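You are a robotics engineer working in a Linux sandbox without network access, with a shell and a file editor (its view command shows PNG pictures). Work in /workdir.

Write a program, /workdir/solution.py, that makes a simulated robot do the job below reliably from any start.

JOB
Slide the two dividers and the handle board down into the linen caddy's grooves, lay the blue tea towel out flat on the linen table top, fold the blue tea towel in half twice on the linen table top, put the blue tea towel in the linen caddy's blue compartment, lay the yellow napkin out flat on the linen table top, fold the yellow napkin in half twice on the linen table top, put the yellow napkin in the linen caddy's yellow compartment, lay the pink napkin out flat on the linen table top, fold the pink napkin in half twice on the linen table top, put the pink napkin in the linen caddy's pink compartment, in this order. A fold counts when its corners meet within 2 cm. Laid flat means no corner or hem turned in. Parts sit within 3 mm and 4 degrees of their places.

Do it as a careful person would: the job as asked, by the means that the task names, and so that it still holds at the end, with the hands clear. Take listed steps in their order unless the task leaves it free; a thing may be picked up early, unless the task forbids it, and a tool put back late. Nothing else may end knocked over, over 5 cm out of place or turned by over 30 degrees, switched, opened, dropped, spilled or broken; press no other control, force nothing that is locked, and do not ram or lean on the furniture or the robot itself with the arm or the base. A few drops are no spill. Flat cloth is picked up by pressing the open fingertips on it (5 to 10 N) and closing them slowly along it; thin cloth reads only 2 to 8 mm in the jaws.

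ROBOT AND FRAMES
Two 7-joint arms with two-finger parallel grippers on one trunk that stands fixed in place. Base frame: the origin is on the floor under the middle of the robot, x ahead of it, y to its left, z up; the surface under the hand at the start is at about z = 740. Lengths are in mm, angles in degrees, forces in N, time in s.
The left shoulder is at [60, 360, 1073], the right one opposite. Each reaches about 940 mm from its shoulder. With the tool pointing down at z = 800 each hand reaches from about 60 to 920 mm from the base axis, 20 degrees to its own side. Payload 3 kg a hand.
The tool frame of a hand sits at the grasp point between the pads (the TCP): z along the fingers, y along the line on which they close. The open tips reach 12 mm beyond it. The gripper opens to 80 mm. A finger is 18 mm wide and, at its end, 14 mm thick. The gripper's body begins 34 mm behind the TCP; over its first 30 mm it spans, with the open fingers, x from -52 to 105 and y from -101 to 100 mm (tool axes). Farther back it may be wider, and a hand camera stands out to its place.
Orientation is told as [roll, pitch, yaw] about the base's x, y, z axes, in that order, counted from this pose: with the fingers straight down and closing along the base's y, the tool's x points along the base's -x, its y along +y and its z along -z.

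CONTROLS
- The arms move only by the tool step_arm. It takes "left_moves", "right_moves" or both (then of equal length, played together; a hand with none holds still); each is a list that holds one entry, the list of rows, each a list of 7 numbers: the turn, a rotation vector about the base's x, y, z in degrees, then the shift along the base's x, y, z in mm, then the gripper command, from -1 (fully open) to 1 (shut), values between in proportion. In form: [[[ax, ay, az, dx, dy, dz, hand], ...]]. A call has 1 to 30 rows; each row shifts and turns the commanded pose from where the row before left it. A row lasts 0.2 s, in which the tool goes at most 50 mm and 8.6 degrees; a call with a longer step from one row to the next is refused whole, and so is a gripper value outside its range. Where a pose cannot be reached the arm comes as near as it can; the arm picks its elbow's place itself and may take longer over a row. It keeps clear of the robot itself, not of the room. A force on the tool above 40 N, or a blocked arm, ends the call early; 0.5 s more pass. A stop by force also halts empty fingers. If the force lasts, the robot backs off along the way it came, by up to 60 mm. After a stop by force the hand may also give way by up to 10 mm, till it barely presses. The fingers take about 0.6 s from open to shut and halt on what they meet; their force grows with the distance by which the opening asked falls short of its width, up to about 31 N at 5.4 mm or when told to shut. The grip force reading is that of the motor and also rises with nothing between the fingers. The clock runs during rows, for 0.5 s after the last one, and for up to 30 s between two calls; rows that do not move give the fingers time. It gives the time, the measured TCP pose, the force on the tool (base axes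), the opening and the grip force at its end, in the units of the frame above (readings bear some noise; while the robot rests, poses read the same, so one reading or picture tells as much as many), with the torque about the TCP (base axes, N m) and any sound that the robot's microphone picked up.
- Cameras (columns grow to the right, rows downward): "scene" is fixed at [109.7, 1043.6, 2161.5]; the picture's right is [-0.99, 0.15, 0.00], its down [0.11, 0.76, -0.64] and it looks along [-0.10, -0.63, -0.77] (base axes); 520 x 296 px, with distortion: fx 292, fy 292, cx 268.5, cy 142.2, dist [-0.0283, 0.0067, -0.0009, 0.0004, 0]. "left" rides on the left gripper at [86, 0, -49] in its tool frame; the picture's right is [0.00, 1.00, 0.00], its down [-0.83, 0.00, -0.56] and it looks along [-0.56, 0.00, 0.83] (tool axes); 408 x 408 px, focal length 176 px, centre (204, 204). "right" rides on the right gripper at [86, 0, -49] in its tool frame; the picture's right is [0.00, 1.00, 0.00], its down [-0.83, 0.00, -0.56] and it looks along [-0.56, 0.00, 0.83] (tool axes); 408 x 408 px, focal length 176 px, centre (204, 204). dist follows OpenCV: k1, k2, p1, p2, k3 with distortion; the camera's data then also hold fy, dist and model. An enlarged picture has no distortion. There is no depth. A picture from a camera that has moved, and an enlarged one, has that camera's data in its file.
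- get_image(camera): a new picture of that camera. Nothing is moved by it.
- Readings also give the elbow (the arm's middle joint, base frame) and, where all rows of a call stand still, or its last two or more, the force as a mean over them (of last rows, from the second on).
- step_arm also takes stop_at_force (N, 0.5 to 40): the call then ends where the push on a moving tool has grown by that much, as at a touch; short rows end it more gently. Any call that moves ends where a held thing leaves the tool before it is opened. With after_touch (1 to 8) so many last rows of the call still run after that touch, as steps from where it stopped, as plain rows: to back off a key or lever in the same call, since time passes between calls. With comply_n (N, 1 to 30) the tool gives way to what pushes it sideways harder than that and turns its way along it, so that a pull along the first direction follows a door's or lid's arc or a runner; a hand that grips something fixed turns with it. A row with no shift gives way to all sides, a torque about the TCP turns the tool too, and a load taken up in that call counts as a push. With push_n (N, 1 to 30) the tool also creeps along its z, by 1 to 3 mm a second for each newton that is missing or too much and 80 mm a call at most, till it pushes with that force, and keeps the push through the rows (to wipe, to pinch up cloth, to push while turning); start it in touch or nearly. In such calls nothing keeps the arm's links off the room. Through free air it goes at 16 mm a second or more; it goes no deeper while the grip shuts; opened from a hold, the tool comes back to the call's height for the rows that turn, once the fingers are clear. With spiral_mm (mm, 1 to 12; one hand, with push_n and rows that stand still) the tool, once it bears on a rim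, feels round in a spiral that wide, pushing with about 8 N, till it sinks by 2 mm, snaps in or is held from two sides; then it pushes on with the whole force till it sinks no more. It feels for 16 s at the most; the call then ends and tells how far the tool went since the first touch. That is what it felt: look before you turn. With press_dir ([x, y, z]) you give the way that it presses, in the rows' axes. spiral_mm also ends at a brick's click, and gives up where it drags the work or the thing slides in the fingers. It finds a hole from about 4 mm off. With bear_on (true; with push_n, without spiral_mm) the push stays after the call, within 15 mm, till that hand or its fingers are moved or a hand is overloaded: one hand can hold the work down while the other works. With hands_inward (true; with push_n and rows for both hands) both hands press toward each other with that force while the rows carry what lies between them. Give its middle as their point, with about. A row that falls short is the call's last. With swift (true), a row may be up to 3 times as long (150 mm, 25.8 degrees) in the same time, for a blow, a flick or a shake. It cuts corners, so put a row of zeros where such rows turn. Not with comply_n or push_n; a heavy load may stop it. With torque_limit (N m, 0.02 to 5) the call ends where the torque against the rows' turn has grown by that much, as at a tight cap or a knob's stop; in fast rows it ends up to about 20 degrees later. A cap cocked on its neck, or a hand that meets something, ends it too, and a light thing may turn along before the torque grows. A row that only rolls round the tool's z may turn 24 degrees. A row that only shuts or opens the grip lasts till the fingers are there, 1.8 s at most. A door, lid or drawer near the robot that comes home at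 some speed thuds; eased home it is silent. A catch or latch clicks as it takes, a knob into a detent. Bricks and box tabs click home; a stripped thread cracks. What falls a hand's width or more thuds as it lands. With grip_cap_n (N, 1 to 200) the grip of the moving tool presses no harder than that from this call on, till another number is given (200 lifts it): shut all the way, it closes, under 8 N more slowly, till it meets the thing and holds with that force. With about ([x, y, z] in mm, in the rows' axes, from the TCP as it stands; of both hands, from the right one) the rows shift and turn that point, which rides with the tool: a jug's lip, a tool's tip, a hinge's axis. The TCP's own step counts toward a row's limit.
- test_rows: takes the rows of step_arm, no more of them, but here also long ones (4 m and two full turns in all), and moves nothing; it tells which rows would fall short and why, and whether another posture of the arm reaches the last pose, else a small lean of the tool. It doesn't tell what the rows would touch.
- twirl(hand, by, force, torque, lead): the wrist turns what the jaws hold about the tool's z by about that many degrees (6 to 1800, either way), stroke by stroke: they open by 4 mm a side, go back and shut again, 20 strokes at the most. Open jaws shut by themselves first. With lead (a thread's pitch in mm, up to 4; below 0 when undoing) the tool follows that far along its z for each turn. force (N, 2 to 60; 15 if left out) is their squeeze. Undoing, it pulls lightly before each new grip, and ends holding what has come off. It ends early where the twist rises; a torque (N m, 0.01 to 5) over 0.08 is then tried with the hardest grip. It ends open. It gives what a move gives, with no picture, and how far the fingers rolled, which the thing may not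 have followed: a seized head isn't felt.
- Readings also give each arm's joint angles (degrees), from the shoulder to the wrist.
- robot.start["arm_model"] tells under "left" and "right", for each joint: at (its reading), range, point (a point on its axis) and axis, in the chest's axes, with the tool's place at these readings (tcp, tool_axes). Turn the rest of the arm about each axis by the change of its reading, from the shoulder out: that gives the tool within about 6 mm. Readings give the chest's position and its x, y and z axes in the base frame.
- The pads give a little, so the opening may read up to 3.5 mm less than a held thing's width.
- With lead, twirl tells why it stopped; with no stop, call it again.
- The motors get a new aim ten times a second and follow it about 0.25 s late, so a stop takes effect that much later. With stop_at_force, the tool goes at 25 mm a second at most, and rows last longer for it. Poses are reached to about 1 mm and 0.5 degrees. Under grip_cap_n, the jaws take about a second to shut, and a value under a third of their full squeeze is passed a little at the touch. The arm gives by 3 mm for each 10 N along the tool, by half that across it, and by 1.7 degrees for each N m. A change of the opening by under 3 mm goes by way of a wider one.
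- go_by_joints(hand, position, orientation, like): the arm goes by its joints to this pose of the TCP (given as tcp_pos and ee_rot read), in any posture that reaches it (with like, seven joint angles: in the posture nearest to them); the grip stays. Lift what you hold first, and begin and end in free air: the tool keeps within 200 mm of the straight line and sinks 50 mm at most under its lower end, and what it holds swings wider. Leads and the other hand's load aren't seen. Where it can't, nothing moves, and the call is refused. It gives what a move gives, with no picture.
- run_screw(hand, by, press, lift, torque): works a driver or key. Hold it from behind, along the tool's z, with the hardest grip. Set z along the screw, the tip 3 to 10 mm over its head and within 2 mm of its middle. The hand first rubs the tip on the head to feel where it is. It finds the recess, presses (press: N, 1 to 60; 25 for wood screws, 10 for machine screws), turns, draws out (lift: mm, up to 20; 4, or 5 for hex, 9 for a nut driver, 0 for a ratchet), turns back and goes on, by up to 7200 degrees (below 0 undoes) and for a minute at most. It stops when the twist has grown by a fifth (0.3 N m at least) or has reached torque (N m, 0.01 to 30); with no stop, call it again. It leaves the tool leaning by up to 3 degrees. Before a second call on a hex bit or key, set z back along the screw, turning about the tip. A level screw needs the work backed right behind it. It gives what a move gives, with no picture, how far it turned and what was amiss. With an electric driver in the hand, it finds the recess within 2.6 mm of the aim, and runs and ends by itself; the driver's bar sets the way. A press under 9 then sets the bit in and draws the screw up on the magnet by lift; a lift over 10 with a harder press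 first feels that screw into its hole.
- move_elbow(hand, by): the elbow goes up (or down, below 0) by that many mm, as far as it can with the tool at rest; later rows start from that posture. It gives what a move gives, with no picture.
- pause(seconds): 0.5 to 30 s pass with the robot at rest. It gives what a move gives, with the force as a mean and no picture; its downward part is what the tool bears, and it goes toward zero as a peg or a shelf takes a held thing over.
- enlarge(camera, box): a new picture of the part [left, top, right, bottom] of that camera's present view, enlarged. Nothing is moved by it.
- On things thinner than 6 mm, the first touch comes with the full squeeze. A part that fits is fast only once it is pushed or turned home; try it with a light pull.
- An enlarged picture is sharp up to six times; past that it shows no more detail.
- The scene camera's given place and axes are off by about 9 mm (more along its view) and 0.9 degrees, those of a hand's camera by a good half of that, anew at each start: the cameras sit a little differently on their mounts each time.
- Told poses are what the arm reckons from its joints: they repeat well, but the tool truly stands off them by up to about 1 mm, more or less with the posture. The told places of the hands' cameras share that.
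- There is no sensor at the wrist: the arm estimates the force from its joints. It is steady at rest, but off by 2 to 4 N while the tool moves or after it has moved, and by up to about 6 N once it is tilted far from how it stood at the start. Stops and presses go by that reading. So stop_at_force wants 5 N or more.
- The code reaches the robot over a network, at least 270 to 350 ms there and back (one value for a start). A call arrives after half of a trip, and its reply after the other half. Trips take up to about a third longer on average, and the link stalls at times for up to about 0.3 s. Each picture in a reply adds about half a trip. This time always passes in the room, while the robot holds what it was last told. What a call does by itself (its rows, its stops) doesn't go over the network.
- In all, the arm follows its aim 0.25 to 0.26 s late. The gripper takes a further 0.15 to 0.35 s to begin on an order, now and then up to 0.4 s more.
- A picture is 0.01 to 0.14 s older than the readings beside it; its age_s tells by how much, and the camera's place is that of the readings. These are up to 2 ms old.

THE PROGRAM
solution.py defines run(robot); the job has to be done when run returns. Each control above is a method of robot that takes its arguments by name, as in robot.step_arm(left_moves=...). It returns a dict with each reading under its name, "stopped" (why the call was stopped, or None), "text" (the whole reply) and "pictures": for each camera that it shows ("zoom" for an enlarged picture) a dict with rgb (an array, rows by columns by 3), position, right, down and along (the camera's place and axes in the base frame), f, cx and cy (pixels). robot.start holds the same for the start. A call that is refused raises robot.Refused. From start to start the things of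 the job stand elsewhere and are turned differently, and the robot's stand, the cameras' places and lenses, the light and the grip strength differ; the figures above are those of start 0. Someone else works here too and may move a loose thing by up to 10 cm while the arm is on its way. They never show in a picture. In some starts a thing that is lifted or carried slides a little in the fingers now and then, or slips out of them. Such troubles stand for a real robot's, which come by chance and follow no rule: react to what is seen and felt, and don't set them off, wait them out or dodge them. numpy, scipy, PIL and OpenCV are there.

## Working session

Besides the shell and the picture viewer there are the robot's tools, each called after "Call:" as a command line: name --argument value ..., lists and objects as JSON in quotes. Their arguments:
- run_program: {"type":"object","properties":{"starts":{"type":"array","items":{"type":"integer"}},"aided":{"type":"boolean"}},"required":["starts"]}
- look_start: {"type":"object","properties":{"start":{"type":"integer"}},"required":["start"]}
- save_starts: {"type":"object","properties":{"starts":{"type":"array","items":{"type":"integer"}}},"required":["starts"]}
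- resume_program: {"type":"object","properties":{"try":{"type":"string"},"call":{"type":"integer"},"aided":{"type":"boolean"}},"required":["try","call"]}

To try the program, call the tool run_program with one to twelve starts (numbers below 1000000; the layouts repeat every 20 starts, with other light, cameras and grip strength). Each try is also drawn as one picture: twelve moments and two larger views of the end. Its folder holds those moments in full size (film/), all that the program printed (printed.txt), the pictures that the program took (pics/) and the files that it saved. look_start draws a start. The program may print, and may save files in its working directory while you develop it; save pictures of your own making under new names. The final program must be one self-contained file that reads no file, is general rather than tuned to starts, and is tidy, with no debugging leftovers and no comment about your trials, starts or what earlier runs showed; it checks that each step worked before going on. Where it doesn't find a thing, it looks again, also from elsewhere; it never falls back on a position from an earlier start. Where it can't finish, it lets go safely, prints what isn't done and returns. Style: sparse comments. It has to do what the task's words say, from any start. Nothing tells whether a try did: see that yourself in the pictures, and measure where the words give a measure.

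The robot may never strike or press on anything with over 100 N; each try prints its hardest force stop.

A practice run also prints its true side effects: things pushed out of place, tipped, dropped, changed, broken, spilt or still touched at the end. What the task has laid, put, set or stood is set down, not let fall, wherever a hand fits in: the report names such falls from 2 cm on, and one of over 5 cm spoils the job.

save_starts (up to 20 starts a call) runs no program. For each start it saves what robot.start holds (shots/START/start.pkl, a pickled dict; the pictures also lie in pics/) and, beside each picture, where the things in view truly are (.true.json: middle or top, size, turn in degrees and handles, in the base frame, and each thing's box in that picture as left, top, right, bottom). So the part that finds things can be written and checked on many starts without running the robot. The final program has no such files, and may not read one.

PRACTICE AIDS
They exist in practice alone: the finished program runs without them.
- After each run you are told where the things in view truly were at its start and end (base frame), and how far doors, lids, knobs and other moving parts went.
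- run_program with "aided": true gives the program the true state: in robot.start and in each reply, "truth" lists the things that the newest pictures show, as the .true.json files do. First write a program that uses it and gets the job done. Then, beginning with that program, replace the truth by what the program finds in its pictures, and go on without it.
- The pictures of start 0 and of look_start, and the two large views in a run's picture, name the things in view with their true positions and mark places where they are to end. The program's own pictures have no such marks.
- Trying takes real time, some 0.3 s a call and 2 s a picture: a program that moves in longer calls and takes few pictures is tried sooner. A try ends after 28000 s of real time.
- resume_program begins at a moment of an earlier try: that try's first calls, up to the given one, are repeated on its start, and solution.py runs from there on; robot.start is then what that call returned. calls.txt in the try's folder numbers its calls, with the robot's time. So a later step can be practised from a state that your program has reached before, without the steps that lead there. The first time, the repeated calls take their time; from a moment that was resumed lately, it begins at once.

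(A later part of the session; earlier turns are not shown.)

View /workdir/view/a.png

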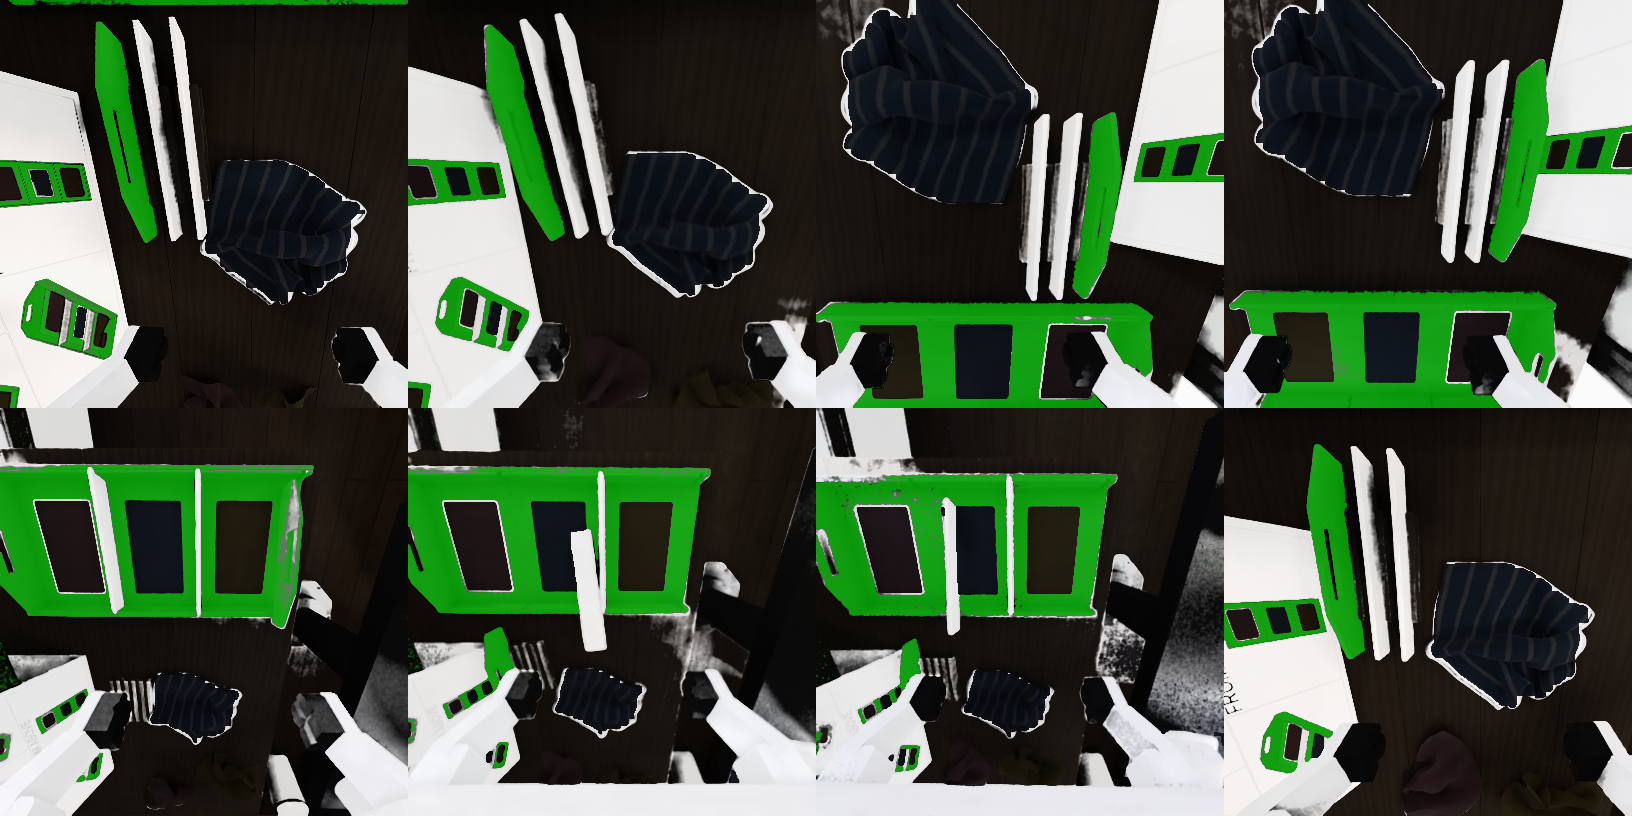

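```bash
cd /workdir; ls; wc -l src/* exp/* tools/* dev/*; cat src/a_core.py
```

```text
__pycache__
dev
exp
pics
runs
shots
solution.py
src
start0
tools
view
   177 src/a_core.py
   229 src/b_view.py
   143 src/c1_caddy.py
   195 src/c2_boards.py
   281 src/d_cloth.py
   169 exp/base.py
    66 exp/dbg.py
    26 exp/e1.py
    18 exp/e10.py
    21 exp/e11.py
    31 exp/e2.py
    14 exp/e3.py
    44 exp/e4.py
    49 exp/e5.py
    15 exp/e6.py
    27 exp/e7.py
    38 exp/e8.py
    12 exp/e9.py
   116 exp/f1.py
    66 exp/f2.py
    25 exp/g1.py
    10 exp/t1.py
     5 tools/build.sh
     7 tools/first.py
    21 tools/list_starts.py
    14 tools/mont.py
     9 tools/rows.py
     4 dev/cal.pkl
    22 dev/col.py
    11 dev/common.py
    28 dev/t_board.py
    18 dev/t_cal.py
     9 dev/t_col.py
    11 dev/t_edge.py
    16 dev/t_ev.py
    24 dev/t_shape.py
    14 dev/t_spot.py
  1985 total
"""Fit the linen caddy's boards, then lay out, fold and stow the three cloths."""
from collections import namedtuple

import cv2
import numpy as np
from scipy.optimize import least_squares
from scipy.spatial.transform import Rotation

TABLE = 740.0
TIP = 12.0
DOWN = TABLE + TIP + 2
CLEAR = TABLE + 120
HANDS = ('left', 'right')
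SIDE = {'left': 1, 'right': -1}
OTHER = {'left': 'right', 'right': 'left'}
CAMERA_AT = np.array([86.0, 0.0, -49.0])
CAMERA_AXES = np.array([[0, 1, 0], [-0.827, 0, -0.562], [-0.562, 0, 0.827]]).T
SHUT = 0.0
SQUARE_ON = {h: np.array([0.0, 0.0, -90 * SIDE[h]]) for h in HANDS}

# A way point: position, (roll, pitch, yaw) and opening; None keeps the last value.
Way = namedtuple('Way', 'at turn opening', defaults=(None, None, None))


class Failed(Exception):
    """A step could not be done."""


def vec(*values):
    return np.array(values, float)


def norm(v):
    return float(np.linalg.norm(v))


def unit(v):
    return np.asarray(v, float) / max(norm(v), 1e-9)


def heading(v):
    return float(np.degrees(np.arctan2(v[1], v[0])))


def along(angle):
    return vec(np.cos(np.radians(angle)), np.sin(np.radians(angle)))


def wrap(angle, middle=0.0, period=360.0):
    return middle + (angle - middle + period / 2) % period - period / 2


def tool_axes(turn):
    return Rotation.from_euler('xyz', turn, degrees=True).as_matrix() @ np.diag([-1.0, 1.0, -1.0])


def closing_along(hand, angle):
    """The upright orientation, camera outboard, whose fingers close along this heading."""
    return vec(0, 0, wrap(angle + 90, -80 * SIDE[hand], 180))


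def leaning(turn, towards, angle):
    """This orientation with the fingers tipped towards a level direction."""
    tip = Rotation.from_rotvec(np.cross((0, 0, -1), (*towards[:2], 0)) * angle, degrees=True)
    roll, pitch, yaw = (tip * Rotation.from_euler('xyz', turn, degrees=True)).as_euler('xyz', degrees=True)
    return vec(roll, pitch, wrap(yaw, turn[2]))


def across(v):
    return vec(-v[1], v[0])


class Arms:
    """Moves the two hands through way points and keeps their latest readings."""

    def __init__(self, robot):
        self.robot = robot
        self.now = dict(robot.start)
        self.opening = {h: self.width(h) if self.width(h) > 10 else SHUT for h in HANDS}

    def at(self, hand):
        return np.array(self.now[hand + '_tcp_pos'], float)

    def turn(self, hand):
        roll, pitch, yaw = self.now[hand + '_ee_rot']
        return vec(roll, pitch, wrap(yaw, -60 * SIDE[hand]))

    def force(self, hand):
        return np.array(self.now[hand + '_force'], float)

    def width(self, hand):
        return float(self.now[hand + '_gripper_width'])

    def rows(self, ways, step, least, swing=7.5):
        pose = {h: (self.at(h), self.turn(h)) for h in ways}
        opening = dict(self.opening)
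        rows = {h: [] for h in ways}
        for points in zip(*ways.values()):
            legs, count = {}, least
            for hand, point in zip(ways, points):
                at, turn = pose[hand]
                to = at if point.at is None else np.array(point.at, float)
                to_turn = turn if point.turn is None else np.array(point.turn, float)
                if point.opening is not None:
                    opening[hand] = point.opening
                legs[hand] = (to - at, turn, to_turn - turn)
                pose[hand] = (to, to_turn)
                count = max(count, norm(to - at) / step, norm(to_turn - turn) / swing)
            count = int(np.ceil(count))
            for hand, (shift, turn, change) in legs.items():
                for i in range(count):
                    a, b = (tool_axes(turn + change * k / count) for k in (i, i + 1))
                    spin = Rotation.from_matrix(b @ a.T).as_rotvec(degrees=True)
                    grip = np.clip(1 - opening[hand] / 40, -1, 1)
                    rows[hand].append([float(v) for v in (*spin, *(shift / count), grip)])
        return rows, opening

    def follow(self, ways, step=45.0, least=1, rest=0, **options):
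        """Runs the way points; gives why the move ended early or fell short, else None."""
        rows, self.opening = self.rows(ways, step, least)
        for hand in rows:
            rows[hand] += [[0.0] * 6 + rows[hand][-1][6:]] * rest
        trouble = None
        for i in range(0, len(rows[hand]), 30):
            moves = {h + '_moves': [rows[h][i:i + 30]] for h in rows}
            reply = self.robot.step_arm(**moves, **options)
            self.now.update(reply)
            if reply['stopped']:
                return reply['stopped']
            if 'out of reach' in reply['text']:
                trouble = 'out of reach'
        return trouble

    def can(self, ways):
        rows, _ = self.rows(ways, 1e6, 1, 30.0)
        return 'fall short' not in self.robot.test_rows(**{h + '_moves': [rows[h]] for h in rows})['text']

    def move(self, ways, **options):
        return self.follow({h: [way] for h, way in ways.items()}, **options)

    def rise(self, height=CLEAR):
        low = [h for h in HANDS if self.at(h)[2] < height - 10]
        if low:
            self.move({h: Way((*self.at(h)[:2], height)) for h in low})

    def make_room(self, hand, y):
        """The way point that keeps this hand out of the way of the other one at y."""
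        aside = SIDE[hand] * max(330, SIDE[hand] * y + 420)
        if SIDE[hand] * (self.at(hand)[1] - aside) > -10 and self.at(hand)[2] > 1000:
            return Way()
        return Way((420, aside, 1080), SQUARE_ON[hand], 80)

    def travel(self, ways):
        """Moves through free air; a hand without a way point makes room."""
        self.rise()
        hand, way = next(iter(ways.items()))
        return self.move({OTHER[hand]: self.make_room(OTHER[hand], way.at[1]), **ways})

    def settle(self, hand, way, within):
        """Repeats a move till the hand is this near to it, with turns counted at a board's end."""
        for _ in range(6):
            if norm(way.at - self.at(hand)) + 2 * norm(way.turn - self.turn(hand)) < within:
                return
            self.move({hand: way})

    def shift(self, hands, by, **options):
        return self.move({h: Way(self.at(h) + by) for h in hands}, **options)

    def grip(self, hands, opening, **options):
        return self.move({h: Way(opening=opening) for h in hands}, **options)

    def press(self, hands, force):
        for _ in range(4):
            self.move({h: Way() for h in hands}, least=4, push_n=force)
            if all(self.force(h)[2] > force - 2 for h in hands):
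                return True
        return False
```

```bash
cd /workdir; cat src/b_view.py; cat src/c1_caddy.py
```

```text
class View:
    """A picture with its camera's pose, corrected by the mount's measured error."""

    def __init__(self, picture, mount=np.zeros(6)):
        self.rgb = picture.get('rgb')
        self.f, self.centre = float(picture['f']), vec(picture['cx'], picture['cy'])
        self.told = (np.array(picture['position'], float),
                     np.array([picture['right'], picture['down'], picture['along']], float).T)
        self.correct(mount)

    def correct(self, mount):
        position, axes = self.told
        self.position = position + axes @ mount[:3]
        self.axes = axes @ Rotation.from_rotvec(mount[3:], degrees=True).as_matrix()

    def pixel(self, points):
        local = (np.asarray(points, float) - self.position) @ self.axes
        return self.centre + self.f * local[..., :2] / np.maximum(local[..., 2:], 1e-3)

    def ray(self, pixels):
        flat = (np.asarray(pixels, float) - self.centre) / self.f
        return np.concatenate([flat, np.ones_like(flat[..., :1])], -1) @ self.axes.T

    def ground(self, pixels, z):
        ray = self.ray(pixels)
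        return self.position + ray * (z - self.position[2]) / ray[..., 2:]

    def depth(self, points):
        return (np.asarray(points, float) - self.position) @ self.axes[:, 2]


def sample(image, pixels):
    """The picture's values at these pixels; NaN outside it."""
    pixels = (pixels - 0.5).astype(np.float32)
    return cv2.remap(image.astype(np.float32), pixels[..., 0], pixels[..., 1], cv2.INTER_LINEAR,
                     borderMode=cv2.BORDER_CONSTANT, borderValue=(np.nan,) * 3)


class Plan:
    """A view mapped onto a level plane: rows run along x, columns along y."""

    def __init__(self, view, low, high, z, cell=1):
        self.low = np.array(low, float)
        x, y = np.meshgrid(np.arange(low[0], high[0], cell), np.arange(low[1], high[1], cell), indexing='ij')
        self.xy = np.stack([x, y], -1)
        self.rgb = sample(view.rgb, view.pixel(np.dstack([self.xy, np.full(x.shape, z)])))
        self.seen = np.isfinite(self.rgb).all(-1)
        self.rgb = np.nan_to_num(self.rgb)

    def outline(self, mask):
        contours = cv2.findContours(mask.astype(np.uint8), cv2.RETR_EXTERNAL, cv2.CHAIN_APPROX_NONE)[0]
        return max(contours, key=cv2.contourArea)[:, 0, ::-1] + self.low if contours else None


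def chroma(rgb, blur=1.2):
    logs = np.log(cv2.GaussianBlur(rgb.astype(np.float32), (0, 0), blur) + 4)
    return np.stack([logs[..., 0] - logs[..., 1], logs[..., 2] - logs[..., 1]], -1)


def commonest(tints):
    """The densest tint among these."""
    counts, u, v = np.histogram2d(*tints.T, 100, [[-1, 1], [-1, 1]])
    i, j = np.unravel_index(cv2.GaussianBlur(counts, (0, 0), 1.5).argmax(), counts.shape)
    return vec(u[i] + 0.01, v[j] + 0.01)


def rim_marks(view, corners, level, reach):
    """Where the level drops across a convex body's outline: two corners and a pixel for each mark."""
    if view.depth(corners).min() < 10:
        return np.empty((0, 5))
    pixels = view.pixel(corners)
    hull = cv2.convexHull(pixels.astype(np.float32), returnPoints=False)[:, 0]
    offsets = np.linspace(-reach, reach, 41)
    marks = []
    for i, j in zip(hull, np.roll(hull, -1)):
        count = int(np.clip(norm(corners[j] - corners[i]) / 5, 6, 30))
        points = corners[i] + np.linspace(0.1, 0.9, count)[:, None] * (corners[j] - corners[i])
        outward = -across(unit(pixels[j] - pixels[i])) * view.f / view.depth(points)[:, None]
        profiles = sample(level, view.pixel(points)[:, None] + outward[:, None] * offsets[:, None])
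        for pixel, out, profile in zip(view.pixel(points), outward, profiles):
            drop = profile[:-4] - profile[4:]
            k = int(np.argmax(drop))
            if np.isfinite(drop).all() and 0 < k < len(drop) - 1 and profile[:k + 1].max() - profile[k + 4:].min() > 0.45:
                weights = np.maximum(drop - 0.6 * drop[k], 0) * (np.abs(np.arange(len(drop)) - k) < 9)
                marks.append((i, j, *(pixel + out * (weights @ offsets[2:-2]) / weights.sum()), 1 / norm(out)))
    return np.array(marks).reshape(-1, 5)


def rim_gaps(view, corners, marks):
    """How far each mark lies off the outline, in mm."""
    pixels = view.pixel(corners)
    first, second = pixels[marks[:, 0].astype(int)], pixels[marks[:, 1].astype(int)]
    way, to = second - first, marks[:, 2:4] - first
    return (way[:, 1] * to[:, 0] - way[:, 0] * to[:, 1]) / np.linalg.norm(way, axis=1) * marks[:, 4]


def fit_outlines(start, doubt, scene, reaches):
    """Adjusts the parameters until scene(parameters), a list of (view, corners, level), fits the pictures.

    Gives the parameters and the number of marks that agree with them."""
    start = found = np.array(start, float)
    for reach in reaches:
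        marks = [rim_marks(*item, reach) for item in scene(found)]

        def misfit(values):
            gaps = [rim_gaps(view, corners, m) for (view, corners, _), m in zip(scene(values), marks)]
            return np.concatenate(gaps + [(values - start) / doubt * 0.3])

        found = least_squares(misfit, found, loss='soft_l1', f_scale=reach / 12, x_scale=doubt, max_nfev=40).x
    return found, int((np.abs(misfit(found)[:-len(found)]) < 0.8).sum())


def cloth_mask(plan, colour, wood):
    """Where the plan shows this cloth; tints are taken against the table's."""
    tint = chroma(plan.rgb) - wood
    near = plan.seen & (np.linalg.norm(tint, axis=-1) < 0.15)
    if near.sum() > 2000:
        tint -= np.median(tint[near], 0)
    u, v = np.moveaxis(tint, -1, 0)
    if colour == 'yellow':
        core, rim = v + 1.3 * u < -0.36, v + 1.3 * u < -0.23
    elif colour == 'pink':
        core, rim = (v + 1.3 * u > 0.45) & (u > 0.08), (v + 1.3 * u > 0.3) & (u > -0.02)
    else:
        core, rim = (v - u > 0.85) & (v + u > -0.25), (v - u > 0.38) & (u < -0.12)
    core = cv2.morphologyEx((core & plan.seen).astype(np.uint8), cv2.MORPH_OPEN, np.ones((3, 3)))
    reach = cv2.dilate(core, cv2.getStructuringElement(cv2.MORPH_ELLIPSE, (25, 25)))
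    mask = cv2.morphologyEx((rim & plan.seen & (reach > 0)).astype(np.uint8), cv2.MORPH_CLOSE, np.ones((3, 3)))
    return cv2.morphologyEx(mask, cv2.MORPH_OPEN, np.ones((3, 3)))


Corner = namedtuple('Corner', 'at inward quality index arms ends')


class Shape:
    """A cloth's outline on the table, with the points of it that look like corners."""

    def __init__(self, outline):
        closed = np.vstack([outline, outline[:1]]).astype(float)
        if cv2.contourArea(closed.astype(np.float32), True) < 0:
            closed = closed[::-1]
        closed[:-1] = sum(np.roll(closed[:-1], k, 0) for k in range(-2, 3)) / 5
        closed[-1] = closed[0]
        length = np.r_[0, np.cumsum(np.linalg.norm(np.diff(closed, axis=0), axis=1))]
        self.points = np.stack([np.interp(np.arange(0, length[-1]), length, c) for c in closed.T], -1)
        self.contour = self.points.astype(np.float32)
        moments = cv2.moments(self.contour)
        self.area = moments['m00']
        self.middle = vec(moments['m10'], moments['m01']) / max(self.area, 1)
        self.corners = self.find_corners()

    def stretch(self, start, sense, first, last):
        return self.points[(start + sense * np.arange(first, last)) % len(self.points)]

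    def depth(self, point):
        return cv2.pointPolygonTest(self.contour, (float(point[0]), float(point[1])), True)

    def straight_end(self, start, sense):
        """How far the outline runs straight from here."""
        best = 20
        for count in range(25, min(450, len(self.points) // 2), 5):
            run = self.stretch(start, sense, 3, count)
            way = unit(run[-1] - run[0])
            if np.abs((run - run[0]) @ vec(-way[1], way[0])).max() > 4 + 0.012 * count:
                break
            best = count
        return (start + sense * best) % len(self.points)

    def find_corners(self):
        back = self.points - np.roll(self.points, 14, 0)
        ahead = np.roll(self.points, -14, 0) - self.points
        bend = np.degrees(np.arctan2(back[:, 0] * ahead[:, 1] - back[:, 1] * ahead[:, 0], (back * ahead).sum(1)))
        peak = np.max([np.roll(bend, k) for k in range(-12, 13)], 0)
        corners = []
        for i in np.flatnonzero((bend > 30) & (bend >= peak)):
            arms, anchors, rough = [], [], 0.0
            for sense in (1, -1):
                run = self.stretch(i, sense, 5, 36)
                _, spread, axes = np.linalg.svd(run - run.mean(0))
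                arms.append(axes[0] * np.sign(axes[0] @ (run[-1] - run[0])))
                anchors.append(run.mean(0))
                rough = max(rough, spread[1] / np.sqrt(len(run)))
            angle = np.degrees(np.arccos(np.clip(arms[0] @ arms[1], -1, 1)))
            tip = self.points[i]
            blunt = 10.0
            if 25 < angle < 155:
                t = np.linalg.solve(np.array([arms[0], -arms[1]]).T, anchors[1] - anchors[0])
                blunt = norm(anchors[0] + t[0] * arms[0] - tip)
                if blunt < 6:
                    tip = anchors[0] + t[0] * arms[0]
            quality = np.exp(-((angle - 90) / 18) ** 2 - (rough / 1.8) ** 2 - (blunt / 7) ** 2)
            ends = [self.straight_end(i, sense) for sense in (1, -1)]
            corners.append(Corner(tip, unit(arms[0] + arms[1]), float(quality), i, arms, ends))
        return corners


class Eyes:
    """Takes pictures with the hands' cameras."""

    def __init__(self, robot, arms):
        self.robot, self.arms = robot, arms
        self.mount = {h: np.zeros(6) for h in HANDS}
        self.wood = {}

    def go(self, hand, camera, turn):
        """Takes the hand's camera to this place."""
        self.arms.travel({hand: Way(np.array(camera, float) - tool_axes(turn) @ CAMERA_AT, turn, 80)})

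    def whole(self, hand):
        return View(self.robot.get_image(camera=hand)['pictures'][hand], self.mount[hand])

    def close_up(self, hand, points):
        """An enlarged picture that just holds these points."""
        axes = tool_axes(self.arms.turn(hand))
        right, down, ahead = (axes @ CAMERA_AXES).T
        guess = View(dict(position=self.arms.at(hand) + axes @ CAMERA_AT, right=right, down=down,
                          along=ahead, f=176, cx=204, cy=204), self.mount[hand])
        pixels = np.clip(guess.pixel(points), 0, 408)
        low, high = pixels.min(0), pixels.max(0)
        half = np.clip((high - low).max() / 2, 34, 204)
        middle = np.clip((low + high) / 2, half, 408 - half)
        box = [float(v) for v in (*(middle - half), *(middle + half))]
        return View(self.robot.enlarge(camera=hand, box=box)['pictures']['zoom'], self.mount[hand])

    def plan(self, hand, low, high, z=TABLE + 2):
        box = [(x, y, z) for x in (low[0], high[0]) for y in (low[1], high[1])]
        return Plan(self.close_up(hand, box), low, high, z)


FLOOR = TABLE + 8
RIM = TABLE + 48
CADDY = vec(262, 125)
PATCH = vec(50, 85)
MOUNT_DOUBT = vec(4, 4, 8, 0.6, 0.6, 0.6)
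# Each compartment's place along the caddy, and its patch's tint against the caddy's green.
COMPARTMENTS = {'yellow': (-166.0, vec(0.24, -0.44)), 'blue': (0.0, vec(-0.17, 0.39)), 'pink': (166.0, vec(0.44, 0.19))}
SQUARE = np.array([(-1, -1), (1, -1), (1, 1), (-1, 1)], float)


def placed(pose, points):
    """Points given in the frame (x, y, heading), in the base frame."""
    points = np.asarray(points, float)
    return pose[:2] + points[..., :1] * along(pose[2]) + points[..., 1:2] * along(pose[2] + 90)


def raised(points, z):
    points = np.asarray(points, float)[..., :2]
    return np.concatenate([points, np.full(points.shape[:-1] + (1,), z)], -1)


def spot_caddy(view):
    """The caddy's rough pose from its three patches, or None."""
    plan = Plan(view, (100, -800), (1200, 400), FLOOR, 4)
    tint = np.where(plan.seen[..., None], cv2.blur(chroma(plan.rgb), (7, 7)), np.nan)
    best, pose = 0.45, None
    for angle in range(-30, 31, 4):
        def seen_at(*point):
            return np.roll(tint, -np.rint(placed(vec(0, 0, angle), point) / 4).astype(int), (0, 1))

        shares = []
        for place, contrast in COMPARTMENTS.values():
            for x, y in SQUARE:
                step = seen_at(place + 24 * x, 55 * y) - seen_at(place + 70 * x, 55 * y)
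                shares.append(np.clip(1 - np.linalg.norm(step - contrast, axis=-1) / norm(contrast), 0, 1))
        score = cv2.blur(np.nan_to_num(shares).mean(0), (3, 13))
        if score.max() > best:
            best, pose = score.max(), vec(*plan.xy[np.unravel_index(score.argmax(), score.shape)], angle)
    return pose


def patch_levels(view):
    tint = chroma(view.rgb, 0.7)
    return {colour: tint @ contrast / (contrast @ contrast) for colour, (_, contrast) in COMPARTMENTS.items()}


def patches(view, levels, pose):
    """The scene of the coloured patches in one view."""
    return [(view, raised(placed(pose, SQUARE * PATCH + (COMPARTMENTS[colour][0], 0)), FLOOR), level)
            for colour, level in levels.items()]


class Table:
    """Where the caddy stands and which part of the table top is free to work on."""

    def __init__(self, arms, eyes):
        self.arms, self.eyes = arms, eyes
        self.caddy = self.find_caddy()
        views = self.calibrate()
        self.front = self.front_edge(views['right'][::2])
        self.back = self.front + 325
        for hand in HANDS:
            plan = Plan(views[hand][0], (self.front + 10, self.right + 15), (self.back, self.right + 300), TABLE, 2)
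            eyes.wood[hand] = commonest(chroma(plan.rgb)[plan.seen])

    @property
    def right(self):
        return placed(self.caddy, SQUARE * CADDY)[:, 1].max()

    def find_caddy(self):
        pose = spot_caddy(View(self.arms.robot.start['pictures']['right']))
        for camera in ((420, -380, 1180), (600, -300, 1180), (350, -150, 1180)):
            if pose is None:
                self.eyes.go('right', camera, vec(0, 15, 0))
                pose = spot_caddy(self.eyes.whole('right'))
        if pose is None:
            raise Failed('the caddy is not to be seen')
        return pose

    def calibrate(self):
        """Measures the caddy's pose and both cameras' mounts from several sides; gives the views."""
        x, y, _ = self.caddy
        stations = {'right': [((x - 200, y + 50, 1050), (0, 18, 0)), ((x - 80, y - 70, 990), (0, 14, 90)),
                              ((x, y - 20, 1040), (0, 10, 160))],
                    'left': [((x - 240, max(y + 210, -170), 1080), (0, 0, -55)),
                             ((x - 80, max(y + 250, -110), 1100), (0, 0, -115))]}
        views = {hand: [] for hand in HANDS}
        for hand, poses in stations.items():
            for camera, turn in poses:
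                self.eyes.go(hand, camera, vec(*turn))
                views[hand].append(self.eyes.whole(hand))
        levels = {view: patch_levels(view) for hand in HANDS for view in views[hand]}

        def scene(values):
            items = []
            for hand, mount in zip(HANDS, values[3:].reshape(2, 6)):
                for view in views[hand]:
                    view.correct(mount)
                    items += patches(view, levels[view], values[:3])
            return items

        found, agreeing = fit_outlines(np.r_[self.caddy, np.zeros(12)], np.r_[30, 30, 10, MOUNT_DOUBT, MOUNT_DOUBT],
                                       scene, (24, 12, 5, 3))
        if agreeing < 400:
            raise Failed('the caddy could not be measured')
        self.caddy = found[:3]
        self.eyes.mount = dict(zip(HANDS, found[3:].reshape(2, 6)))
        return views

    def front_edge(self, views):
        """The table's near edge: where it cuts off the dark stand of the robot in every view."""
        end = placed(self.caddy, SQUARE * CADDY)[:, 0].min()
        steps = []
        for view in views:
            plan = Plan(view, (end - 150, self.caddy[1] - 100), (end - 4, self.caddy[1] + 280), TABLE)
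            light = plan.rgb[..., 0] / (plan.rgb[-10:, :, 0].mean() + 1)
            both = plan.seen[6:] & plan.seen[:-6]
            steps.append(((light[6:] - light[:-6]) * both).mean(1))
        return plan.low[0] + 3 + int(np.argmax(np.min(steps, 0)))

    def measure_caddy(self, hand):
        """Updates the caddy's pose from where the hand stands; true if the patches were seen."""
        view = self.eyes.whole(hand)
        levels, mount = patch_levels(view), self.eyes.mount[hand]

        def scene(values):
            view.correct(mount + np.r_[view.told[1][2] * values[3], 0, 0, 0])
            return patches(view, levels, values[:3])

        found, agreeing = fit_outlines(np.r_[self.caddy, 0], (20, 20, 5, 1), scene, (16, 6, 2.5))
        if agreeing > 55:
            self.caddy = found[:3]
        return agreeing > 55

    def refind_caddy(self):
        self.eyes.go('right', self.caddy * (1, 1, 0) + (-130, -60, 1120), vec(0, 15, 90))
        pose = spot_caddy(self.eyes.whole('right'))
        if pose is not None:
            self.caddy = pose
        if not self.measure_caddy('right'):
            raise Failed('the caddy is not to be seen')
```

```bash
cd /workdir; cat src/c2_boards.py; cat exp/g1.py; cat exp/dbg.py; cat tools/build.sh
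```

```text
Board = namedtuple('Board', 'name groove height')
BOARDS = (Board('near divider', -83.0, 40.0), Board('far divider', 83.0, 40.0), Board('handle board', -249.0, 70.0))
HALF_BOARD = 119.5
IN_HOLDER = TABLE + 5
OFF_CENTRE = 45.0
CARRY = TABLE + 75


def board_profile(board):
    """The outline of a board's face: along it and up from its foot."""
    top = [(55, board.height), (-55, board.height)] if board.height > 40 else []
    return np.array([(-HALF_BOARD, 0), (HALF_BOARD, 0), (HALF_BOARD, 40), *top, (-HALF_BOARD, 40)], float)


def board_corners(board):
    return np.array([(a, b, h) for a, h in board_profile(board) for b in (-3, 3)])


def standing(points, pose, foot):
    return np.concatenate([placed(pose, points), points[..., 2:] + foot], -1)


def board_level(view, wood):
    """1 where the picture is white or pale green, 0 on the wood."""
    u, v = np.moveaxis(chroma(view.rgb, 1.0) - wood, -1, 0)
    return np.clip((v - u) / 0.28, -0.2, 1.2)


class Fitter:
    """Takes the boards from where they stand and slides them into their grooves."""

    def __init__(self, arms, eyes, table):
        self.arms, self.eyes, self.table = arms, eyes, table

    def spot(self, board, view, wood):
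        """The pose of the nearest such board that stands on the table, or None."""
        table = self.table
        u, v = np.moveaxis(chroma(view.rgb, 0.7) - wood, -1, 0)
        pale = np.clip((v - u) / 0.25, 0, 1) * np.clip((0.8 - v + u) / 0.2, 0, 1)
        green = np.clip(-(u + v) / 0.12, 0, 1)
        own = pale * (green if board.height > 40 else 1 - green)
        x, y = np.meshgrid(np.arange(table.front + 20, table.back + 230, 2), np.arange(table.right + 80, table.right + 450, 4))
        middles = np.stack([x.ravel(), y.ravel()], -1)
        middles = middles[sample(own, view.pixel(raised(middles, IN_HOLDER + board.height)).reshape(*x.shape, 2)).ravel() > 0.4]
        if not len(middles):
            return None
        run = np.linspace(-113, 113, 20)
        top = np.c_[run, 0 * run, np.interp(run, *board_profile(board)[:1:-1].T)]
        ends = np.array([(a, 0, 40) for a in (-131, -126, 126, 131)], float)
        found = []
        for angle in range(0, 180, 3):
            def seen(image, points, aside=0.0):
                away = np.sign((middles - view.position[:2]) @ along(angle + 90))[:, None, None] * along(angle + 90)
                points = standing(points, vec(0, 0, angle), IN_HOLDER) + raised(middles[:, None] + away * aside, 0)
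                return np.nan_to_num(sample(image, view.pixel(points)), nan=0.3).mean(1)

            scores = seen(own, top) - 0.6 * seen(pale, top, 9) - 0.3 * seen(pale, ends)
            found += [(s, *m, angle) for s, m in zip(scores, middles) if s > 0.3]
        if not found:
            return None
        found = np.array(found)
        good = found[found[:, 0] > 0.6 * found[:, 0].max()]
        first = good[good[:, 1] < good[:, 1].min() + 22]
        return first[first[:, 0].argmax(), 1:]

    def find(self, board):
        table = self.table
        for ahead, aside in ((-40, 190), (-120, 100), (-60, 300), (-200, 200)):
            camera = vec(min(table.back + ahead, 720), table.right + aside, 1080)
            hand = 'left' if camera[1] > 30 else 'right'
            self.eyes.go(hand, camera, SQUARE_ON[hand] + (0, 15, 0))
            view = self.eyes.close_up(hand, [(camera[0] + x, camera[1] + y, RIM) for x in (-150, 240) for y in (-200, 200)])
            pose = self.spot(board, view, self.eyes.wood[hand])
            if pose is not None:
                return pose
        raise Failed(f'the {board.name} is not to be seen standing')

    def hold_at(self, board, hand, pose, foot, lean=0.0):
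        """The way point at which this hand holds a board that stands so."""
        turn = closing_along(hand, pose[2] + 90)
        outboard = tool_axes(turn)[:, 0]
        turn = leaning(turn, along(wrap(pose[2] + 90, 0, 180)), lean)
        height = board.height - (1 if board.height == 40 else 6)
        return Way(vec(*pose[:2], foot) + outboard * OFF_CENTRE - tool_axes(turn)[:, 2] * height, turn)

    def groove(self, board):
        return vec(*placed(self.table.caddy, (board.groove, 0)), self.table.caddy[2] + 90)

    def choose_hand(self, board, pose):
        """A hand that reaches both the board and its groove, and how far it has to lean."""
        for lean in (0, 4, 8, 12):
            for hand in ('right', 'left'):
                stops = [self.hold_at(board, hand, pose + (8, 0, 0), foot, lean) for foot in (CARRY, IN_HOLDER, CARRY)]
                stops += [self.hold_at(board, hand, self.groove(board) - (8, 0, 0), foot) for foot in (CARRY, FLOOR)]
                aside = self.arms.make_room(OTHER[hand], SIDE[OTHER[hand]] * max(SIDE[OTHER[hand]] * s.at[1] for s in stops))
                if self.arms.can({hand: stops, OTHER[hand]: [aside] * len(stops)}):
                    self.arms.move({OTHER[hand]: aside})
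                    return hand, lean
        raise Failed(f'the {board.name} is out of reach')

    def measure(self, board, hand, corners_for, start, doubt):
        """Fits the board's outline in a close-up of its outboard half; None if it is not there."""
        axes, at = tool_axes(self.arms.turn(hand)), self.arms.at(hand)
        view = self.eyes.close_up(hand, [at + axes @ p for p in ((112, 0, 45), (5, 0, 20))])
        level = board_level(view, self.eyes.wood[hand])
        found, agreeing = fit_outlines(start, doubt, lambda values: [(view, corners_for(values), level)], (14, 6, 2))
        return found if agreeing > 14 else None

    def pick(self, board):
        """Grips the board and lifts it; gives the hand and the height of its grip over the foot, or None."""
        arms, pose = self.arms, self.find(board)
        hand, lean = self.choose_hand(board, pose)
        over = self.hold_at(board, hand, pose, IN_HOLDER + 48, lean)
        arms.follow({hand: [Way(over.at + (0, 0, 60), over.turn, 26), over]})
        pose = self.measure(board, hand, lambda p: standing(board_corners(board), p, IN_HOLDER), pose, (10, 10, 4))
        if pose is None:
            return None
        hold = self.hold_at(board, hand, pose, IN_HOLDER, lean)
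        arms.move({hand: Way(hold.at + (0, 0, 22), hold.turn)})
        if not arms.move({hand: hold}, step=8, stop_at_force=12):
            arms.grip([hand], SHUT)
        height = arms.at(hand)[2] - IN_HOLDER
        if not self.holds(hand):
            arms.grip([hand], 26)
            return None
        arms.follow({hand: [Way(arms.at(hand) - tool_axes(hold.turn)[:, 2] * 25), self.hold_at(board, hand, pose, CARRY, lean)]}, step=12)
        return hand, height

    def holds(self, hand):
        return 2 < self.arms.width(hand) < 12

    def in_hand(self, board, hand, height):
        """The board's pose in the fingers: along, across and turned in the tool's frame."""
        axes, at = tool_axes(self.arms.turn(hand)), self.arms.at(hand)
        return self.measure(board, hand, lambda p: at + (standing(board_corners(board), p, -height) * (1, 1, -1)) @ axes.T,
                            (-OFF_CENTRE, 0, 0), (10, 0.7, 0.4))

    def above_groove(self, board, hand, grip, height, foot):
        pose = self.groove(board)
        turn = closing_along(hand, pose[2] + 90) + (0, 0, grip[2])
        return Way(vec(*pose[:2], foot) - tool_axes(turn) @ (*grip[:2], height), turn)

    def slide_in(self, board, hand, height):
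        """Lines the held board up with its grooves and lowers it; true if it went all the way down."""
        arms, grip = self.arms, self.in_hand(board, hand, height)
        if grip is None:
            return False
        arms.follow({hand: [self.above_groove(board, hand, grip, height, foot) for foot in (CARRY, RIM + 8)]}, step=25)
        if not self.holds(hand) or not self.table.measure_caddy(hand):
            return False
        entry = self.above_groove(board, hand, grip, height, RIM + 2)
        arms.settle(hand, entry, 0.8)
        wobble = [Way(entry.at + vec(np.sin(1.1 * k) * k / 20, np.cos(0.7 * k) * k / 20, -0.45 * k),
                      entry.turn + (0, 0, np.sin(0.8 * k) * k / 45)) for k in range(1, 25)]
        if not arms.follow({hand: wobble + [Way(entry.at - (0, 0, 12), entry.turn)]}, stop_at_force=20):
            arms.move({hand: Way(entry.at - (0, 0, 48), entry.turn)}, step=5, stop_at_force=8)
        return arms.at(hand)[2] - height < FLOOR + 3

    def level(self, board, hand):
        """Presses the held board's foot on the free table, so that it sits level again; gives the grip's height."""
        arms, bench = self.arms, vec(self.table.front + 70, self.table.right + 160, 90)
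        arms.move({hand: Way(arms.at(hand) + (0, 0, 75))}, step=12)
        arms.follow({hand: [self.hold_at(board, hand, bench, foot) for foot in (CARRY + 20, TABLE + 45)]}, step=25)
        arms.move({hand: self.hold_at(board, hand, bench, TABLE - 12)}, step=5, stop_at_force=8)
        height = arms.at(hand)[2] - TABLE
        arms.move({hand: self.hold_at(board, hand, bench, CARRY)}, step=15)
        return height

    def press_home(self, board, hand):
        """Lets go and presses on the board's middle; true if its top is where it belongs."""
        arms, top = self.arms, FLOOR + board.height + TIP
        middle = self.groove(board)[:2]
        arms.follow({hand: [Way(opening=26), Way((*arms.at(hand)[:2], top + 15)), Way((*middle, top + 12), None, SHUT)]}, step=15)
        arms.move({hand: Way((*middle, top - 8))}, step=4, stop_at_force=7)
        seated = abs(arms.at(hand)[2] - top) < 3.5
        arms.rise(TABLE + 150)
        return seated

    def fit(self, board):
        for _ in range(5):
            held = self.pick(board)
            if held is None:
                continue
            hand, height = held
            for _ in range(5):
                if not self.holds(hand):
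                    break
                if self.slide_in(board, hand, height):
                    if self.press_home(board, hand):
                        return
                    break
                height = self.level(board, hand)
        raise Failed(f'the {board.name} would not go into its grooves')
def on_spot(s, r, board, view, wood):
    T = [t for t in things('white divider' if board.height == 40 else 'caddy handle board') if t['centre'][1] > s.table.right]
    if not T: return
    t = min(T, key=lambda t: t['centre'][0]); p = vec(*t['centre'][:2], t['yaw'] % 180); D.p = p
    pickle.dump(dict(mount=s.eyes.mount, wood=s.eyes.wood, caddy=s.table.caddy, front=s.table.front), open('cal.pkl', 'wb'))
    log('spot', None if r is None else r - p, t['tilt']); return p + (2, -5, 1)
hook(Fitter, 'spot', on_spot); hook(Fitter, 'find', None, tag('find')); hook(Fitter, 'choose_hand', lambda s, r, *a: log(r), tag('pre'))
hook(Fitter, 'in_hand', None, tag('held')); hook(Table, 'measure_caddy', lambda s, r, *a: log('caddy', r, s.caddy - D.c), tag('over'))
_fit = fit_outlines
def fit_outlines(*a):
    r = _fit(*a); D.agree = r[1]; return r
hook(Fitter, 'measure', lambda s, r, *a: log(D.tag, D.agree, r if r is None or D.tag == 'held' else r - D.p))
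def on_settle(s, r, h, way, *a): log('settled', D.agree, s.at(h) - way.at, s.turn(h) - way.turn)
hook(Arms, 'settle', on_settle)
hook(Fitter, 'slide_in', lambda s, r, b, h, z: log('IN' if r else 'NOT IN', round(s.arms.at(h)[2] - z - FLOOR, 1), s.arms.force(h)))
hook(Fitter, 'level', lambda s, r, *a: log('level', r)); hook(Fitter, 'press_home', lambda s, r, *a: log('home', r))
def run(robot):
    robot = Spy(robot); D.k = layout(robot); D.c = vec(*things("linen caddy's blue compartment")[0]['top'][:2], 0); D.tag = 'cal'
    a = Arms(robot); eyes = Eyes(robot, a)
    try:
        T = Table(a, eyes); log('layout', D.k, T.caddy - D.c, round(T.front - D.c[0] + 297, 1), D.agree, eyes.mount['left'], eyes.mount['right'])
        F = Fitter(a, eyes, T)
        for b in BOARDS: F.fit(b)
    except Failed as e: log('FAILED', e)
    D.tag = 'end'; eyes.go('right', (D.c[0] - 100, D.c[1], 1130), vec(0, 15, 90)); eyes.whole('right'); log([(np.array(c) - D.c).astype(int).tolist() + [y, t] for c, y, t in boards()])


import time, pickle
np.set_printoptions(precision=1, suppress=True, linewidth=200)
T0 = time.time()
class D: n = 0; truth = None; t = 0; tag = 'pic'; now = {}
def log(*a):
    with open('log.txt', 'a') as f: print('[%4.0f %4.0f]' % (time.time() - T0, D.t), *a, file=f)
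def things(name, truth=None): return [t for t in (truth or D.truth or []) if t['name'] == name]
def cs(name):
    t = things(name)
    if not t: return None
    C = np.array(t[0]['own_corners'])
    return f"{C.astype(int).tolist()} o={t[0]['lies_open']} top={t[0]['top_z']:.0f}".replace(', ', ',')
def sides(name):
    t = things(name)
    if not t: return None
    C = np.array(t[0]['own_corners']); return np.linalg.norm(C - np.roll(C, -1, 0), axis=1).astype(int).tolist()
class Spy:
    def __init__(s, robot):
        s.robot = robot; s.start = robot.start; s.Refused = robot.Refused; D.truth = robot.start.get('truth'); D.now = dict(robot.start)
    def __getattr__(s, name):
        def call(**k):
            r = getattr(s.robot, name)(**k)
            if r.get('truth'): D.truth = r['truth']
            if 'time_s' in r and 'left_tcp_pos' in r: D.t = r['time_s']; D.now.update(r)
            if name != 'test_rows':
                if r.get('stopped') and 'stop_at_force' not in k: log('STOP', r['stopped'][:150])
                for l in r['text'].split('\n'):
                    if 'out of reach' in l: log('REACH', l[:5], l[l.find('('):][:130], D.now[l.split()[0] + '_tcp_pos'])
            for cam, p in (r.get('pictures') or {}).items():
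                D.n += 1; n = 'p%03d_%s' % (D.n, D.tag)
                pickle.dump({**p, 'truth': r.get('truth'), 'hand': k.get('camera'), 'state': {a: v for a, v in D.now.items() if a not in ('pictures', 'text', 'truth', 'arm_model')}}, open(n + '.pkl', 'wb'))
            return r
        return call
def draw(plan, sh, name=None, marks=(), text=''):
    im = np.clip(plan.rgb * 1.2, 0, 255).astype(np.uint8)[..., ::-1].copy()
    P = lambda p: tuple(int(round(v)) for v in (np.array(p[:2]) - plan.low)[::-1])
    if sh is not None:
        for c in sh.corners:
            if c.quality > .15:
                cv2.circle(im, P(c.at), 3, (0, 0, 255), -1); cv2.putText(im, '%d' % min(9, c.quality * 10), P(c.at - c.inward * 16), 0, .6, (255, 255, 255), 2)
    for t in things(name):
        for c in t['own_corners']: cv2.drawMarker(im, P(c), (255, 255, 0), cv2.MARKER_TILTED_CROSS, 12, 2)
    for m in marks: cv2.circle(im, P(m), 11, (0, 255, 0), 2)
    cv2.putText(im, text, (4, 22), 0, .7, (255, 255, 255), 2)
    cv2.imwrite('v%03d.png' % D.n, im)
LAY = [[809.0, -18.0], [721.0, -40.0], [761.0, -163.0], [770.0, -61.0], [771.0, -183.0], [824.0, -4.0], [770.0, -195.0], [811.0, -50.0], [787.0, -100.0], [671.0, 31.0], [865.0, -122.0], [824.0, -167.0], [809.0, -129.0], [785.0, 75.0], [813.0, -46.0], [720.0, -61.0], [817.0, -20.0], [832.0, -146.0], [768.0, 90.0], [771.0, -191.0]]
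def layout(robot):
    c = things('caddy handle board', robot.start['truth'])[0]['centre'][:2]
    return int(np.argmin(np.linalg.norm(np.array(LAY) - c, axis=1)))
NAMES = ['blue tea towel', 'yellow napkin', 'pink napkin']
def hook(cls, name, after=None, before=None):
    f = getattr(cls, name)
    def g(self, *a, **k):
        if before: before(self, *a)
        r = f(self, *a, **k)
        if after:
            o = after(self, r, *a)
            if o is not None: return o
        return r
    setattr(cls, name, g)
def tag(t):
    def f(*a): D.tag = t
    return f
def boards(): return [(t['centre'], t['yaw'], t['tilt']) for t in D.truth or [] if 'board' in t['name'] or 'div' in t['name']]
#!/bin/sh
# build.sh [experiment file]: the sources, plus the debug hooks and an experiment if given
cd /workdir
if [ -n "$1" ]; then cat src/*.py exp/dbg.py "$1" > solution.py; else cat src/*.py > solution.py; fi
python3 -m py_compile solution.py
```

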